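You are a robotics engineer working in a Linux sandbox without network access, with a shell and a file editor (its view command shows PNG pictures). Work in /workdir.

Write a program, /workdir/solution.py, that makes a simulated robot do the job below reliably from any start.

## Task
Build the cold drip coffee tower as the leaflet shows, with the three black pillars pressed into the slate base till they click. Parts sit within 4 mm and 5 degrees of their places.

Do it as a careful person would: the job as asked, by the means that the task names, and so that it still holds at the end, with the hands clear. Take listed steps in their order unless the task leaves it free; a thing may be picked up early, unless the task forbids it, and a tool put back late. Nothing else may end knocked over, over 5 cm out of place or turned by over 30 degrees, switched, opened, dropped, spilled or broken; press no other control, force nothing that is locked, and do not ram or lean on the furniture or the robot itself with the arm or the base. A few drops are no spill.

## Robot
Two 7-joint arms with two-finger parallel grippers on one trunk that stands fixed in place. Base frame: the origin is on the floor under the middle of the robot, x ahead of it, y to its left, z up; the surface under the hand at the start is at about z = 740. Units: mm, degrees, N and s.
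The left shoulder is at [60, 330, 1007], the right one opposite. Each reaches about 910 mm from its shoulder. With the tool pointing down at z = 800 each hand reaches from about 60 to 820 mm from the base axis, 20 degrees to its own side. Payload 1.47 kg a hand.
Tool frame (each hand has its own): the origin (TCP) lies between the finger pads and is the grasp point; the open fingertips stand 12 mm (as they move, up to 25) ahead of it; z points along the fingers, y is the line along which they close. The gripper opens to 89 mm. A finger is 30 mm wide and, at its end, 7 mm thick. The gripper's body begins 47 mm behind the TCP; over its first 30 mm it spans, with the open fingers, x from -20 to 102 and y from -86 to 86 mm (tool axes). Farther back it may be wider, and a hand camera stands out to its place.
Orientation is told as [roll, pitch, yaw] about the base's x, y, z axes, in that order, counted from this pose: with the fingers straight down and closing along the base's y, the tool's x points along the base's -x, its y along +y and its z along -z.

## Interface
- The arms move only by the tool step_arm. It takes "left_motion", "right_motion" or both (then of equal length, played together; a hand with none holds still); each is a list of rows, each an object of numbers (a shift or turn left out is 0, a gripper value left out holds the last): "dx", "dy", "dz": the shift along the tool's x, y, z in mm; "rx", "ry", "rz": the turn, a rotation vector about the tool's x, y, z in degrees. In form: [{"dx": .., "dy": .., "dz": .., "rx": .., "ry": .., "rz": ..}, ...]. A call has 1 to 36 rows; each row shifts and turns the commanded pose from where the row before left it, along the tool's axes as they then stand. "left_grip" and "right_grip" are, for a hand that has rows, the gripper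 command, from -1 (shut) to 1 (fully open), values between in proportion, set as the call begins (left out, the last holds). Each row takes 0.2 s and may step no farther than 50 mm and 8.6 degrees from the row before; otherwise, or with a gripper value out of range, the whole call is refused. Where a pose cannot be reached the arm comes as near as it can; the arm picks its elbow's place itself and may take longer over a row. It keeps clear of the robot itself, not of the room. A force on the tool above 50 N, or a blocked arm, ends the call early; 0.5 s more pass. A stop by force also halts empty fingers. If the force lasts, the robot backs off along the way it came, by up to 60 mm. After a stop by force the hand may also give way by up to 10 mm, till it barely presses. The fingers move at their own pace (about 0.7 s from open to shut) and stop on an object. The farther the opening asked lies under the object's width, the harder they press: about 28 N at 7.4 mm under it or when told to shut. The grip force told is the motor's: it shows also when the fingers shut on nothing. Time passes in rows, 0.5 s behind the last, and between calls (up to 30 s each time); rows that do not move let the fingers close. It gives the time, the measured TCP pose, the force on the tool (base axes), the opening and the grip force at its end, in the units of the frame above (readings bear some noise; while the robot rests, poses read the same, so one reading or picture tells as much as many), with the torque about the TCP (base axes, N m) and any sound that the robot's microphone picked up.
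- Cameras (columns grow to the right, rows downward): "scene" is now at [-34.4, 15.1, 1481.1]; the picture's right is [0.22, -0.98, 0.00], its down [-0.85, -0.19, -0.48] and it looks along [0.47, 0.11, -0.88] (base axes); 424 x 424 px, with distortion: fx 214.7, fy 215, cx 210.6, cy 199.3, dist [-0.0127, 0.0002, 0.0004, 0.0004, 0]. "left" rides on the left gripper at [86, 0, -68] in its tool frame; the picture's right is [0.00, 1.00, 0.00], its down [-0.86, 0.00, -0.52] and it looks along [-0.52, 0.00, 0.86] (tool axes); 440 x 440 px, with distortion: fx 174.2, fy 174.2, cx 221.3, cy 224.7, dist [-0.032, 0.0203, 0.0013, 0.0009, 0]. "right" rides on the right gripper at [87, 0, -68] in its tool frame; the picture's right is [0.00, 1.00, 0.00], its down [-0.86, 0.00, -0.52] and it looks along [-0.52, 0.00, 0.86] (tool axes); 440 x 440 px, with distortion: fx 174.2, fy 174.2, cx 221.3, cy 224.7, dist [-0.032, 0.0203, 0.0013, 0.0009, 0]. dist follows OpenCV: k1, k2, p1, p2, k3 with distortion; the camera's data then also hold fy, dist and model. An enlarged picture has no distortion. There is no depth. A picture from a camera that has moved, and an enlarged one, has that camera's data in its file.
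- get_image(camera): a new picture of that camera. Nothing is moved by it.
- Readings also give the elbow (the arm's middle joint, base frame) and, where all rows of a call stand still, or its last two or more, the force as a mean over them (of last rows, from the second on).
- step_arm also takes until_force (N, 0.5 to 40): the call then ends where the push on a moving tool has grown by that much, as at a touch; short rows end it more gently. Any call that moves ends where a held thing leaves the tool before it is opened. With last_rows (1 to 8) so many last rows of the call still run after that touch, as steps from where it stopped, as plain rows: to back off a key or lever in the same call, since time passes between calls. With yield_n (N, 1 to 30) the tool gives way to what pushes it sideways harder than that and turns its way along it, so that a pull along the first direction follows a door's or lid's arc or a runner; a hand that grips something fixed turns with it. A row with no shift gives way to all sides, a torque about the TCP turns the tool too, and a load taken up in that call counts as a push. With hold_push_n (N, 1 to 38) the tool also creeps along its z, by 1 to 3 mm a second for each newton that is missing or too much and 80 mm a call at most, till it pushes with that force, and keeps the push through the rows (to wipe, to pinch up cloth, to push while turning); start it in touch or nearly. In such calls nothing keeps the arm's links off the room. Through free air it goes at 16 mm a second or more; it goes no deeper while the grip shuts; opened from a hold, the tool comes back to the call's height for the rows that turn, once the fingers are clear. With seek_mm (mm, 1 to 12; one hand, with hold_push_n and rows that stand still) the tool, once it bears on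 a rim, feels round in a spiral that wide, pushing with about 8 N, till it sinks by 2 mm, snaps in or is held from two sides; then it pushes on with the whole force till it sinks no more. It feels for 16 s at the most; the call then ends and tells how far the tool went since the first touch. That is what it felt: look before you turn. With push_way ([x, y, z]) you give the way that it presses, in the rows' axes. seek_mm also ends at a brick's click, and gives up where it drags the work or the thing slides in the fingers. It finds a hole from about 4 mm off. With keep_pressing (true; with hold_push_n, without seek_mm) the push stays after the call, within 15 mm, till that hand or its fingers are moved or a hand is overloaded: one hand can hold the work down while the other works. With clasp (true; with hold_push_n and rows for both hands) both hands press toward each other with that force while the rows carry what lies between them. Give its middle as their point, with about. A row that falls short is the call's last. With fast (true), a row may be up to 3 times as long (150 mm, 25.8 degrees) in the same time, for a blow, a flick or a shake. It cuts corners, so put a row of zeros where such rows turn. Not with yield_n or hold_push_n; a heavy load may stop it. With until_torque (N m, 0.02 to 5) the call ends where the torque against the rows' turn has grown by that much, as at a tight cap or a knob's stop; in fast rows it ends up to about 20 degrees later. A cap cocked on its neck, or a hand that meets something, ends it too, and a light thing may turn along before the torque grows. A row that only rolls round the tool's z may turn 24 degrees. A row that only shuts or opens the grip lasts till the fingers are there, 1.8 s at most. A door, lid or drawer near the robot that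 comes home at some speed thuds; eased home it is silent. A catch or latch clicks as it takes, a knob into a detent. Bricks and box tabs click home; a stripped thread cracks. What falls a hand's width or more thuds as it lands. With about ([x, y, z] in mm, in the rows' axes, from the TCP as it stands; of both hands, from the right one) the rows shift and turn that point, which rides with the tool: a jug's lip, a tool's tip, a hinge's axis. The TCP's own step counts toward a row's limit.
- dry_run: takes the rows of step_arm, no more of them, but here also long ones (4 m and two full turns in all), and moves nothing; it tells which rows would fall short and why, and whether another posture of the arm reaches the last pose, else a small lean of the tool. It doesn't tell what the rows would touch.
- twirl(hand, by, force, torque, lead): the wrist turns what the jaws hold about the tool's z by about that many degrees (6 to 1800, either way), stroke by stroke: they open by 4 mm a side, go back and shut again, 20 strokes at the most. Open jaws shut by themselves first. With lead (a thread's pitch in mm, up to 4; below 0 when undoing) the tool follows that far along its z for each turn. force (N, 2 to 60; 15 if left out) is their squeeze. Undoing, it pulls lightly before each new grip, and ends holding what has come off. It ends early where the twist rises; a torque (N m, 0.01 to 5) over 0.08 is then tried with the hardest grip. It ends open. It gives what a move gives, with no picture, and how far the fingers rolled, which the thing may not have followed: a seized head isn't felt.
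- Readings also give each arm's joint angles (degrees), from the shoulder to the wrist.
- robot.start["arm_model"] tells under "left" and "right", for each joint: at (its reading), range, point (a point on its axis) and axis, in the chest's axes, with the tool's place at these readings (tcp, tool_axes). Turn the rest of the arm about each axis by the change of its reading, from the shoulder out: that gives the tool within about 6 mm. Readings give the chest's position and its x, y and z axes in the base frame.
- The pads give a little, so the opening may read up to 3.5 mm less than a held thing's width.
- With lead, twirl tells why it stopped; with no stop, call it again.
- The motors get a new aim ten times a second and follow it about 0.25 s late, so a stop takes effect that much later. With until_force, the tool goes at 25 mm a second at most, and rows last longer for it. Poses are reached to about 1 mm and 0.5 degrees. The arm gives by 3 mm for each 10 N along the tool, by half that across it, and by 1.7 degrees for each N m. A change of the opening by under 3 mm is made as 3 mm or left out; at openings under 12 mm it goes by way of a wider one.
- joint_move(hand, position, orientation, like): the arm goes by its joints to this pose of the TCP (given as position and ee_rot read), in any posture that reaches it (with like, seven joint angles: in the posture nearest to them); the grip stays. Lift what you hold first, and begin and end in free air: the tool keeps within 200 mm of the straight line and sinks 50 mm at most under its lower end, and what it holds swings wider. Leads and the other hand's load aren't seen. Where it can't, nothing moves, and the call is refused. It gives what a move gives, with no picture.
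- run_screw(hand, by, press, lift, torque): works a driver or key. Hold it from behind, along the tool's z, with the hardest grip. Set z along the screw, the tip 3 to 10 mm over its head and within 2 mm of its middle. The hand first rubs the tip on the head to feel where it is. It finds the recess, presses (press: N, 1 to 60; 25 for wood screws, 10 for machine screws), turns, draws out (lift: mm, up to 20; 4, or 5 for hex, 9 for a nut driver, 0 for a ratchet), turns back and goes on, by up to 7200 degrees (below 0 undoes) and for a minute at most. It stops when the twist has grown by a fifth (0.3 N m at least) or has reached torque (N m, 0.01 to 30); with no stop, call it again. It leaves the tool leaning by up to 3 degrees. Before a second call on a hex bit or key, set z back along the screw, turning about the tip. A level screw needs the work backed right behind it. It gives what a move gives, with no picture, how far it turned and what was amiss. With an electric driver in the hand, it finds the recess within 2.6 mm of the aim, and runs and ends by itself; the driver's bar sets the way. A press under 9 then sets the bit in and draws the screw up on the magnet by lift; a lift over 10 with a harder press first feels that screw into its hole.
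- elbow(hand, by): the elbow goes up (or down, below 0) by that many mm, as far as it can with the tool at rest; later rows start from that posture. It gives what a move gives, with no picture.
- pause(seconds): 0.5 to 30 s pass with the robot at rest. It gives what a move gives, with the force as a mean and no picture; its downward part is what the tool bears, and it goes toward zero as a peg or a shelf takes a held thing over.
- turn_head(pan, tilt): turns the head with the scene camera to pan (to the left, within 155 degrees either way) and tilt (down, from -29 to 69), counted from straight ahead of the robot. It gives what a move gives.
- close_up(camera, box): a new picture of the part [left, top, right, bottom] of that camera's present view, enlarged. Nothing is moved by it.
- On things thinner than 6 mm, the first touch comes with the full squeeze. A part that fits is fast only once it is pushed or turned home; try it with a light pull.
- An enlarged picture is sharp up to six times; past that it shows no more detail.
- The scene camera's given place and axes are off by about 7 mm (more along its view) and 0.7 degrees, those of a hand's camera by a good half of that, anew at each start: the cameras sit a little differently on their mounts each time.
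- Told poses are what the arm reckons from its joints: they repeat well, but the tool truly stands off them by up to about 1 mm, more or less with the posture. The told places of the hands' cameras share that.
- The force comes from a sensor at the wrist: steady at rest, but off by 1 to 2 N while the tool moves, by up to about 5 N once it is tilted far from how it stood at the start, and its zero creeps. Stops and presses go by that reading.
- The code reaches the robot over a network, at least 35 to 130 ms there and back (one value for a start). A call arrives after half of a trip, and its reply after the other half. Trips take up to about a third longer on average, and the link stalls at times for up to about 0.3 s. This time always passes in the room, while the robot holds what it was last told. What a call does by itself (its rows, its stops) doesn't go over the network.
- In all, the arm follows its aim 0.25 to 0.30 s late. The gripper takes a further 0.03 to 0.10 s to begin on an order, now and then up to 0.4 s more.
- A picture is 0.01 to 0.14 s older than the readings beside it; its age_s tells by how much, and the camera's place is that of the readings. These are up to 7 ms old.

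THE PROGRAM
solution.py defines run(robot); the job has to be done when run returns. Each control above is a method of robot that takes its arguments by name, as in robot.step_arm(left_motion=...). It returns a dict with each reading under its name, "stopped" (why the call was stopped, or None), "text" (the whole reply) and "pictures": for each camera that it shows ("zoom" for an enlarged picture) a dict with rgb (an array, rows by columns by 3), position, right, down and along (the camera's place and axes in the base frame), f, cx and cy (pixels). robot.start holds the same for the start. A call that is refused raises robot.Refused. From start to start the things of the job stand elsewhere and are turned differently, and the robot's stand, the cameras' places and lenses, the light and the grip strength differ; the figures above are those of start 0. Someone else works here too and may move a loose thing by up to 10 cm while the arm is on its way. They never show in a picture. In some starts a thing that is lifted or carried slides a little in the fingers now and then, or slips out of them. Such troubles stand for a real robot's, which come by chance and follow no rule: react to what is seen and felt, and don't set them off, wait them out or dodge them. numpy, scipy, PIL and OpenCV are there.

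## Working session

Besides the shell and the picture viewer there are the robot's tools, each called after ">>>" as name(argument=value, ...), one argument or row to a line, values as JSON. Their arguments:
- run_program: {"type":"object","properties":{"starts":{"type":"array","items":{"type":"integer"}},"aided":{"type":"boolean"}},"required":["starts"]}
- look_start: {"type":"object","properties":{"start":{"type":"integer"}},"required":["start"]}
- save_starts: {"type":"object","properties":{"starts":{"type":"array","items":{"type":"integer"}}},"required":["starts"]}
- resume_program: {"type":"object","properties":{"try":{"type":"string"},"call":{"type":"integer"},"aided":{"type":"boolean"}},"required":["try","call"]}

Start 0 reads:
clock: 0.0
left_position: [393.6, 243.5, 1095.0]
left_ee_rot: [0.1, 0.0, -0.1]
left_ft_force: [0.0, 0.0, 0.0]
left_wrist_torque: [0.0, 0.0, 0.0]
left_opening: 88.8
left_gripper_force: 0.0
left_joint angles: [86.2, -45.5, -45.5, 118.2, -30.8, 96.3, -133.2]
left_elbow: [85.0, 514.9, 1238.8]
right_position: [436.5, -154.6, 1038.7]
right_ee_rot: [0.0, 0.0, 0.0]
right_ft_force: [0.0, 0.0, 0.0]
right_wrist_torque: [0.0, 0.0, 0.0]
right_opening: 88.8
right_gripper_force: 0.0
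right_joint angles: [83.1, -20.6, -49.9, 117.6, -16.1, 76.5, -141.0]
right_elbow: [91.0, -406.0, 1293.2]
chest position: [-0.1, 0.1, 1006.9]
chest axes: [[1.0, -0.0004, 0.0], [0.0004, 1.0, 0.0], [0.0, 0.0, 1.0]]
head pan, tilt: [12.6, 61.2]
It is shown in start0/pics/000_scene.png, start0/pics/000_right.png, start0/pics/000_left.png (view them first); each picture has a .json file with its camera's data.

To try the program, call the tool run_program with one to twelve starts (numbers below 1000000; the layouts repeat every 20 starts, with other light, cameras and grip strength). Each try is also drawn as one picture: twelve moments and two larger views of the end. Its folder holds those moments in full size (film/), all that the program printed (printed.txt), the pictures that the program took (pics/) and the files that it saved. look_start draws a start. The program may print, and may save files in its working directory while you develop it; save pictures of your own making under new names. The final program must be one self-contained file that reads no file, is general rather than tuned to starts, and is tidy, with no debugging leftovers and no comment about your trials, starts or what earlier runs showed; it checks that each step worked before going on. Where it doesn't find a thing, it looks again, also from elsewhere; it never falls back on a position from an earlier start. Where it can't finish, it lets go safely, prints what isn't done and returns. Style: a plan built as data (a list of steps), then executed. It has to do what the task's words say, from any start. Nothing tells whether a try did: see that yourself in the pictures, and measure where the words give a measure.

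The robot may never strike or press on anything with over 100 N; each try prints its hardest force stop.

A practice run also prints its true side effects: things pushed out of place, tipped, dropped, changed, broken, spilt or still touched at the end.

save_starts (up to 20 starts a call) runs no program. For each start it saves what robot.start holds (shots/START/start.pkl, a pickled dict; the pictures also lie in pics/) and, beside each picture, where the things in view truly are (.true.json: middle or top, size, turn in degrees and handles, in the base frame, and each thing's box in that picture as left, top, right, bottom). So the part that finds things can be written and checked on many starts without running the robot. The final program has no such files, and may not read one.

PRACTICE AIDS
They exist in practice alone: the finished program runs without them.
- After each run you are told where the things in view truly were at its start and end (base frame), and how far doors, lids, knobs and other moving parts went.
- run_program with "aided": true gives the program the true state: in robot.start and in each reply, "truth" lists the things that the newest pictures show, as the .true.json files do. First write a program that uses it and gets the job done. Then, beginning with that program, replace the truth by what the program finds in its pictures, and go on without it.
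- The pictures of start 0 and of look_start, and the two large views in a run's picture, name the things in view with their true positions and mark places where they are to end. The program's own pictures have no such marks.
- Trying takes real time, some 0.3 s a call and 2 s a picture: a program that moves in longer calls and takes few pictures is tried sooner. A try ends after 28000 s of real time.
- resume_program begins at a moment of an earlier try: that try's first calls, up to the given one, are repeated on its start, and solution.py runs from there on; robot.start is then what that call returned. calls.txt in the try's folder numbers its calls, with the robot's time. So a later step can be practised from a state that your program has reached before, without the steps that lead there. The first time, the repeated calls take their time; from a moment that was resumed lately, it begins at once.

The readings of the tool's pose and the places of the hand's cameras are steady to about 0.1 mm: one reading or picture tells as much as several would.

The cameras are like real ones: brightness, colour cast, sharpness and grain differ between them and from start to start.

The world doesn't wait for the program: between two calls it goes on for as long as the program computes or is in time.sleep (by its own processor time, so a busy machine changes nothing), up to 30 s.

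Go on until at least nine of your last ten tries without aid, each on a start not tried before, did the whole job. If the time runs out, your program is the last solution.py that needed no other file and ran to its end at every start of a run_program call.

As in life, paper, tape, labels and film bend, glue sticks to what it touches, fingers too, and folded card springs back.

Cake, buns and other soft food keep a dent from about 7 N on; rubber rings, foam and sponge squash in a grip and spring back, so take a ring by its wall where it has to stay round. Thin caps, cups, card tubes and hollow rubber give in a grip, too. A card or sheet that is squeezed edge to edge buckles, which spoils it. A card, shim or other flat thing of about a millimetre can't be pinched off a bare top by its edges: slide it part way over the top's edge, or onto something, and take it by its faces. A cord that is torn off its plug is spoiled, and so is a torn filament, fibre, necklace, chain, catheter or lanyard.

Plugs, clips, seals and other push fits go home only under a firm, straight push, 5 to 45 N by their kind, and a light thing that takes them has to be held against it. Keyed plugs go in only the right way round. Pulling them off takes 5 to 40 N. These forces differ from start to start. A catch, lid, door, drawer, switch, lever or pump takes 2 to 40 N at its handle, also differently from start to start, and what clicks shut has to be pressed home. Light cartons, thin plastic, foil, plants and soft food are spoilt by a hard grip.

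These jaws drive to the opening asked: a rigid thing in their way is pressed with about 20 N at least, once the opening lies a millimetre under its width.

```bash
cd /workdir; ls -laR . | head -50; cat start0/pics/*.json; nproc; free -g; python3 -c "import cv2, numpy, scipy; print(cv2.__version__, numpy.__version__, scipy.__version__)"
```

```text
.:
total 16
drwxr-xr-x  4 agent agent 4096 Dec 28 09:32 .
drwxr-xr-x 22 root  root  4096 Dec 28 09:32 ..
drwxr-xr-x  2 agent agent 4096 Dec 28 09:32 pics
drwxr-xr-x  3 agent agent 4096 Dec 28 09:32 start0

./pics:
total 8
drwxr-xr-x 2 agent agent 4096 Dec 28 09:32 .
drwxr-xr-x 4 agent agent 4096 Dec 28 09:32 ..

./start0:
total 12
drwxr-xr-x 3 agent agent 4096 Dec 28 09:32 .
drwxr-xr-x 4 agent agent 4096 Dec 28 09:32 ..
drwxr-xr-x 2 agent agent 4096 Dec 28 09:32 pics

./start0/pics:
total 808
drwxr-xr-x 2 agent agent   4096 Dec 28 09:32 .
drwxr-xr-x 3 agent agent   4096 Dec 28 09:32 ..
-rw-r--r-- 1 agent agent    270 Jan  1  1970 000_left.json
-rw-r--r-- 1 agent agent 259225 Jan  1  1970 000_left.png
-rw-r--r-- 1 agent agent    272 Jan  1  1970 000_right.json
-rw-r--r-- 1 agent agent 274405 Jan  1  1970 000_right.png
-rw-r--r-- 1 agent agent    272 Jan  1  1970 000_scene.json
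-rw-r--r-- 1 agent agent 269079 Jan  1  1970 000_scene.png
{"position": [307.8, 244.1, 1162.9], "right": [0.0021, 1.0, 0.0015], "down": [0.8575, -0.0026, 0.5144], "along": [0.5145, 0.0002, -0.8575], "f": 174.2, "cx": 221.3, "cy": 224.7, "fy": 174.2, "dist": [-0.032, 0.0203, 0.0013, 0.0009, 0], "model": "radial", "age_s": 0.106}{"position": [350.3, -154.5, 1107.1], "right": [0.0006, 1.0, 0.0002], "down": [0.8571, -0.0005, 0.5151], "along": [0.5151, -0.0002, -0.8571], "f": 174.2, "cx": 221.3, "cy": 224.7, "fy": 174.2, "dist": [-0.032, 0.0203, 0.0013, 0.0009, 0], "model": "radial", "age_s": 0.099}{"position": [-34.4, 15.1, 1481.1], "right": [0.2181, -0.9759, 0.0], "down": [-0.8549, -0.1911, -0.4823], "along": [0.4707, 0.1052, -0.876], "f": 214.7, "cx": 210.6, "cy": 199.3, "fy": 215.0, "dist": [-0.0127, 0.0002, 0.0004, 0.0004, 0], "model": "radial", "age_s": 0.104}2
               total        used        free      shared  buff/cache   available
Mem:               3           0           3           0           0           3
Swap:              0           0           0
4.12.0 2.3.5 1.16.1
```

View /workdir/start0/pics/000_scene.png

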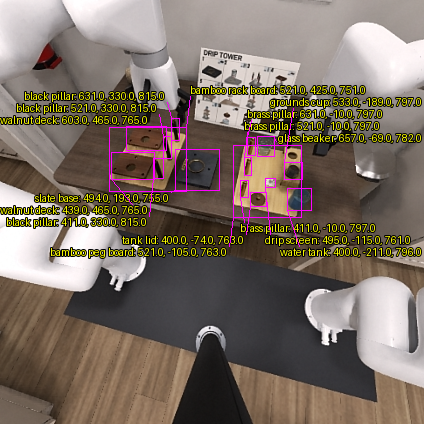

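View /workdir/start0/pics/000_right.png

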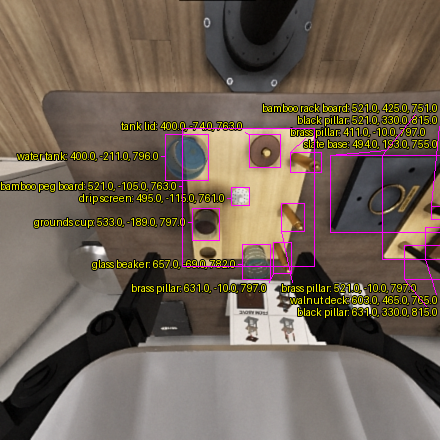

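View /workdir/start0/pics/000_left.png

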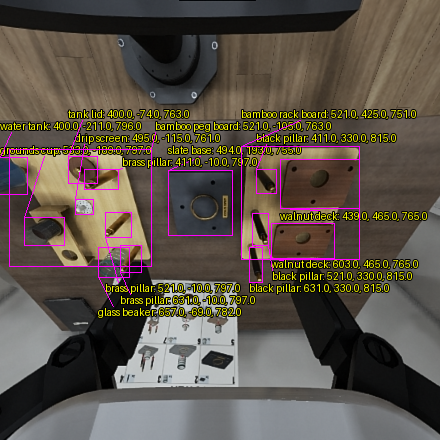

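>>> save_starts(
  starts=[0,1,2,3,4,5,6,7,8,9,10,11,12,13,14,15,16,17,18,19],
)

```text
shots/0: start.pkl, pics/000_scene.true.json, pics/000_right.true.json, pics/000_left.true.json
shots/1: start.pkl, pics/000_scene.true.json, pics/000_right.true.json, pics/000_left.true.json
shots/2: start.pkl, pics/000_scene.true.json, pics/000_right.true.json, pics/000_left.true.json
shots/3: start.pkl, pics/000_scene.true.json, pics/000_right.true.json, pics/000_left.true.json
shots/4: start.pkl, pics/000_scene.true.json, pics/000_right.true.json, pics/000_left.true.json
shots/5: start.pkl, pics/000_scene.true.json, pics/000_right.true.json, pics/000_left.true.json
shots/6: start.pkl, pics/000_scene.true.json, pics/000_right.true.json, pics/000_left.true.json
shots/7: start.pkl, pics/000_scene.true.json, pics/000_right.true.json, pics/000_left.true.json
shots/8: start.pkl, pics/000_scene.true.json, pics/000_right.true.json, pics/000_left.true.json
shots/9: start.pkl, pics/000_scene.true.json, pics/000_right.true.json, pics/000_left.true.json
shots/10: start.pkl, pics/000_scene.true.json, pics/000_right.true.json, pics/000_left.true.json
shots/11: start.pkl, pics/000_scene.true.json, pics/000_right.true.json, pics/000_left.true.json
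shots/12: start.pkl, pics/000_scene.true.json, pics/000_right.true.json, pics/000_left.true.json
shots/13: start.pkl, pics/000_scene.true.json, pics/000_right.true.json, pics/000_left.true.json
shots/14: start.pkl, pics/000_scene.true.json, pics/000_right.true.json, pics/000_left.true.json
shots/15: start.pkl, pics/000_scene.true.json, pics/000_right.true.json, pics/000_left.true.json
shots/16: start.pkl, pics/000_scene.true.json, pics/000_right.true.json, pics/000_left.true.json
shots/17: start.pkl, pics/000_scene.true.json, pics/000_right.true.json, pics/000_left.true.json
shots/18: start.pkl, pics/000_scene.true.json, pics/000_right.true.json, pics/000_left.true.json
shots/19: start.pkl, pics/000_scene.true.json, pics/000_right.true.json, pics/000_left.true.json
```

>>> look_start(
  start=1,
)

```text
clock: 0.0
left_position: [423.6, 186.5, 1024.7]
left_ee_rot: [0.0, 0.0, -0.1]
left_ft_force: [0.0, 0.0, 0.0]
left_wrist_torque: [0.0, 0.0, 0.0]
left_opening: 88.8
left_gripper_force: 0.1
left_joint angles: [38.8, -17.6, -15.2, 124.7, -4.8, 72.4, -154.3]
left_elbow: [36.9, 366.0, 1302.1]
right_position: [441.5, -138.3, 1033.2]
right_ee_rot: [0.0, 0.0, 0.0]
right_ft_force: [0.0, 0.0, 0.0]
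right_wrist_torque: [0.0, 0.0, 0.0]
right_opening: 88.8
right_gripper_force: 0.0
right_joint angles: [83.4, -16.6, -50.2, 116.5, -13.1, 74.7, -142.2]
right_elbow: [94.0, -385.9, 1296.9]
chest position: [0.1, -0.0, 1007.1]
chest axes: [[1.0, -0.0004, 0.0], [0.0004, 1.0, 0.0], [0.0, 0.0, 1.0]]
head pan, tilt: [12.5, 52.9]
pictures: runs/002_start1/pics/000_scene.png, runs/002_start1/pics/000_right.png, runs/002_start1/pics/000_left.png
```

```bash
cd /workdir; ls . shots/0 shots/0/pics runs/*; cat shots/0/pics/000_scene.true.json; python3 -c "
import pickle
d=pickle.load(open('shots/0/start.pkl','rb'))
for k,v in d.items():
    if k=='pictures':
        for c,p in v.items(): print(c,{a:(b.shape if hasattr(b,'shape') and a=='rgb' else b) for a,b in p.items()})
    else: print(repr(k),v)
"
```

```text
.:
pics
runs
shots
start0

runs/002_start1:
pics

shots/0:
pics
start.pkl

shots/0/pics:
000_left.json
000_left.png
000_left.true.json
000_right.json
000_right.png
000_right.true.json
000_scene.json
000_scene.png
000_scene.true.json
{"time_s": 0.0, "things": [{"name": "slate base", "centre": [494.0, 193.0, 755.0], "size": [170.0, 145.0, 30.0], "yaw": 179.0, "tilt": 0, "foot_top_z": [740.0, 770.0], "box": [175, 149, 219, 190]}, {"name": "brass pillar", "centre": [411.0, -10.0, 797.0], "size": [18.0, 18.0, 99.0], "yaw": -90.0, "tilt": 0, "foot_top_z": [748.0, 847.0], "box": [240, 180, 248, 197]}, {"name": "brass pillar", "centre": [521.0, -10.0, 797.0], "size": [18.0, 18.0, 99.0], "yaw": -90.0, "tilt": 0, "foot_top_z": [748.0, 847.0], "box": [244, 157, 251, 175]}, {"name": "brass pillar", "centre": [631.0, -10.0, 797.0], "size": [18.0, 18.0, 99.0], "yaw": -90.0, "tilt": 0, "foot_top_z": [748.0, 847.0], "box": [247, 137, 255, 155]}, {"name": "walnut deck", "centre": [439.0, 465.0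, 765.0], "size": [154.0, 111.0, 10.0], "yaw": -90.0, "tilt": 0, "foot_top_z": [760.0, 770.0], "box": [111, 152, 154, 179]}, {"name": "walnut deck", "centre": [603.0, 465.0, 765.0], "size": [154.0, 111.0, 10.0], "yaw": -90.0, "tilt": 0, "foot_top_z": [760.0, 770.0], "box": [126, 126, 166, 150]}, {"name": "glass beaker", "centre": [657.0, -69.0, 782.0], "size": [58.0, 58.0, 68.0], "yaw": -94.0, "tilt": 0, "foot_top_z": [748.0, 816.0], "box": [257, 136, 274, 156]}, {"name": "grounds cup", "centre": [533.0, -189.0, 797.0], "size": [54.0, 54.0, 67.0], "yaw": -90.0, "tilt": 0, "foot_top_z": [764.0, 831.0], "box": [284, 162, 302, 179]}, {"name": "drip screen", "centre": [495.0, -115.0, 761.0], "size": [41.0, 41.0, 26.0], "yaw": 71.0, "tilt": 0, "foot_top_z": [748.0, 774.0], "box": [265, 178, 275, 187]}, {"name": "water tank", "centre": [400.0, -211.0, 796.0], "size": [60.0, 60.0, 96.0], "yaw": 150.0, "tilt": 0, "foot_top_z": [748.0, 844.0], "box": [287, 188, 311, 210]}, {"name": "tank lid", "centre": [400.0, -74.0, 763.0], "size": [60.0, 60.0, 31.0], "yaw": -11.0, "tilt": 0, "foot_top_z": [748.0, 779.0], "box": [250, 192, 266, 206]}, {"name": "black pillar", "centre": [411.0, 330.0, 815.0], "size": [18.0, 18.0, 130.0], "yaw": -90.0, "tilt": 0, "foot_top_z": [750.0, 880.0], "box": [153, 158, 163, 178]}, {"name": "black pillar", "centre": [521.0, 330.0, 815.0], "size": [18.0, 18.0, 130.0], "yaw": -90.0, "tilt": 0, "foot_top_z": [750.0, 880.0], "box": [163, 136, 171, 158]}, {"name": "black pillar", "centre": [631.0, 330.0, 815.0], "size": [18.0, 18.0, 130.0], "yaw": -90.0, "tilt": 0, "foot_top_z": [750.0, 880.0], "box": [171, 118, 179, 140]}, {"name": "bamboo peg board", "centre": [521.0, -105.0, 763.0], "size": [250.0, 320.0, 46.0], "yaw": -90.0, "tilt": 0, "foot_top_z": [740.0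, 786.0], "box": [233, 145, 301, 217]}, {"name": "bamboo rack board", "centre": [521.0, 425.0, 751.0], "size": [250.0, 320.0, 22.0], "yaw": -90.0, "tilt": 0, "foot_top_z": [740.0, 762.0], "box": [109, 127, 186, 191]}]}'stopped' None
'text' clock: 0.0
left_position: [393.6, 243.5, 1095.0]
left_ee_rot: [0.1, 0.0, -0.1]
left_ft_force: [0.0, 0.0, 0.0]
left_wrist_torque: [0.0, 0.0, 0.0]
left_opening: 88.8
left_gripper_force: 0.0
left_joint angles: [86.2, -45.5, -45.5, 118.2, -30.8, 96.3, -133.2]
left_elbow: [85.0, 514.9, 1238.8]
right_position: [436.5, -154.6, 1038.7]
right_ee_rot: [0.0, 0.0, 0.0]
right_ft_force: [0.0, 0.0, 0.0]
right_wrist_torque: [0.0, 0.0, 0.0]
right_opening: 88.8
right_gripper_force: 0.0
right_joint angles: [83.1, -20.6, -49.9, 117.6, -16.1, 76.5, -141.0]
right_elbow: [91.0, -406.0, 1293.2]
chest position: [-0.1, 0.1, 1006.9]
chest axes: [[1.0, -0.0004, 0.0], [0.0004, 1.0, 0.0], [0.0, 0.0, 1.0]]
head pan, tilt: [12.6, 61.2]
'clock' 0.0
'left_position' [393.6, 243.5, 1095.0]
'left_ee_rot' [0.1, 0.0, -0.1]
'left_ft_force' [0.0, 0.0, 0.0]
'left_wrist_torque' [0.0, 0.0, 0.0]
'left_opening' 88.8
'left_gripper_force' 0.0
'left_joint angles' [86.2, -45.5, -45.5, 118.2, -30.8, 96.3, -133.2]
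'left_elbow' [85.0, 514.9, 1238.8]
'right_position' [436.5, -154.6, 1038.7]
'right_ee_rot' [0.0, 0.0, 0.0]
'right_ft_force' [0.0, 0.0, 0.0]
'right_wrist_torque' [0.0, 0.0, 0.0]
'right_opening' 88.8
'right_gripper_force' 0.0
'right_joint angles' [83.1, -20.6, -49.9, 117.6, -16.1, 76.5, -141.0]
'right_elbow' [91.0, -406.0, 1293.2]
'chest position' [-0.1, 0.1, 1006.9]
'chest axes' [[1.0, -0.0004, 0.0], [0.0004, 1.0, 0.0], [0.0, 0.0, 1.0]]
'head pan, tilt' [12.6, 61.2]
scene {'position': array([ -34.4,   15.1, 1481.1]), 'right': array([ 0.2181, -0.9759,  0.    ]), 'down': array([-0.8549, -0.1911, -0.4823]), 'along': array([ 0.4707,  0.1052, -0.876 ]), 'f': 214.7, 'cx': 210.6, 'cy': 199.3, 'fy': 215.0, 'dist': array([-0.0127,  0.0002,  0.0004,  0.0004,  0.    ]), 'model': 'radial', 'age_s': 0.104, 'rgb': (424, 424, 3)}
right {'position': array([ 350.3, -154.5, 1107.1]), 'right': array([6.e-04, 1.e+00, 2.e-04]), 'down': array([ 8.571e-01, -5.000e-04,  5.151e-01]), 'along': array([ 5.151e-01, -2.000e-04, -8.571e-01]), 'f': 174.2, 'cx': 221.3, 'cy': 224.7, 'fy': 174.2, 'dist': array([-0.032 ,  0.0203,  0.0013,  0.0009,  0.    ]), 'model': 'radial', 'age_s': 0.099, 'rgb': (440, 440, 3)}
left {'position': array([ 307.8,  244.1, 1162.9]), 'right': array([0.0021, 1.    , 0.0015]), 'down': array([ 0.8575, -0.0026,  0.5144]), 'along': array([ 5.145e-01,  2.000e-04, -8.575e-01]), 'f': 174.2, 'cx': 221.3, 'cy': 224.7, 'fy': 174.2, 'dist': array([-0.032 ,  0.0203,  0.0013,  0.0009,  0.    ]), 'model': 'radial', 'age_s': 0.106, 'rgb': (440, 440, 3)}
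'arm_model' {'left': {'at': [86.2, -45.51, -45.53, 118.2, -30.82, 96.34, -133.16], 'range': [[-175.0, 175.0], [-116.0, 118.0], [-175.0, 175.0], [-3.0, 181.0], [-175.0, 175.0], [-95.0, 178.0], [-175.0, 175.0]], 'point': [[60.0, 330.0, 0.0], [60.0, 330.0, 0.0], [46.1, 538.5, 205.3], [85.2, 515.3, 231.6], [341.7, 298.9, 335.1], [341.7, 298.9, 335.1], [393.5, 243.5, 238.0]], 'axis': [[0.0, 0.0, -1.0], [0.9978, 0.0663, 0.0], [0.0473, -0.7118, -0.7008], [0.6658, 0.5455, -0.5091], [-0.6786, 0.7264, -0.1092], [0.7307, 0.6827, 0.0003], [0.0006, -0.0011, 1.0]], 'slides': [False, False, False, False, False, False, False], 'tcp': [393.4, 243.7, 88.2], 'tool_axes': [[-1.0, 0.0019, 0.0006], [0.0019, 1.0, 0.0011], [-0.0006, 0.0011, -1.0]]}, 'right': {'at': [83.11, -20.56, -49.88, 117.64, -16.07, 76.5, -141.04], 'range': [[-175.0, 175.0], [-116.0, 118.0], [-175.0, 175.0], [-3.0, 181.0], [-175.0, 175.0], [-95.0, 178.0], [-175.0, 175.0]], 'point': [[60.0, -330.0, 0.0], [60.0, -330.0, 0.0], [47.7, -432.1, 274.3], [91.3, -405.5, 286.2], [377.3, -201.9, 278.5], [377.3, -201.9, 278.5], [436.4, -154.2, 181.5]], 'axis': [[0.0, 0.0, 1.0], [-0.9928, 0.1199, 0.0], [-0.0421, -0.3486, 0.9363], [-0.5539, 0.7881, 0.2685], [0.7562, 0.6111, -0.2339], [-0.6287, 0.7777, -0.0006], [0.0, -0.0007, -1.0]], 'slides': [False, False, False, False, False, False, False], 'tcp': [436.4, -154.3, 31.7], 'tool_axes': [[-1.0, 0.0002, 0.0], [0.0002, 1.0, -0.0007], [0.0, -0.0007, -1.0]]}}
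```

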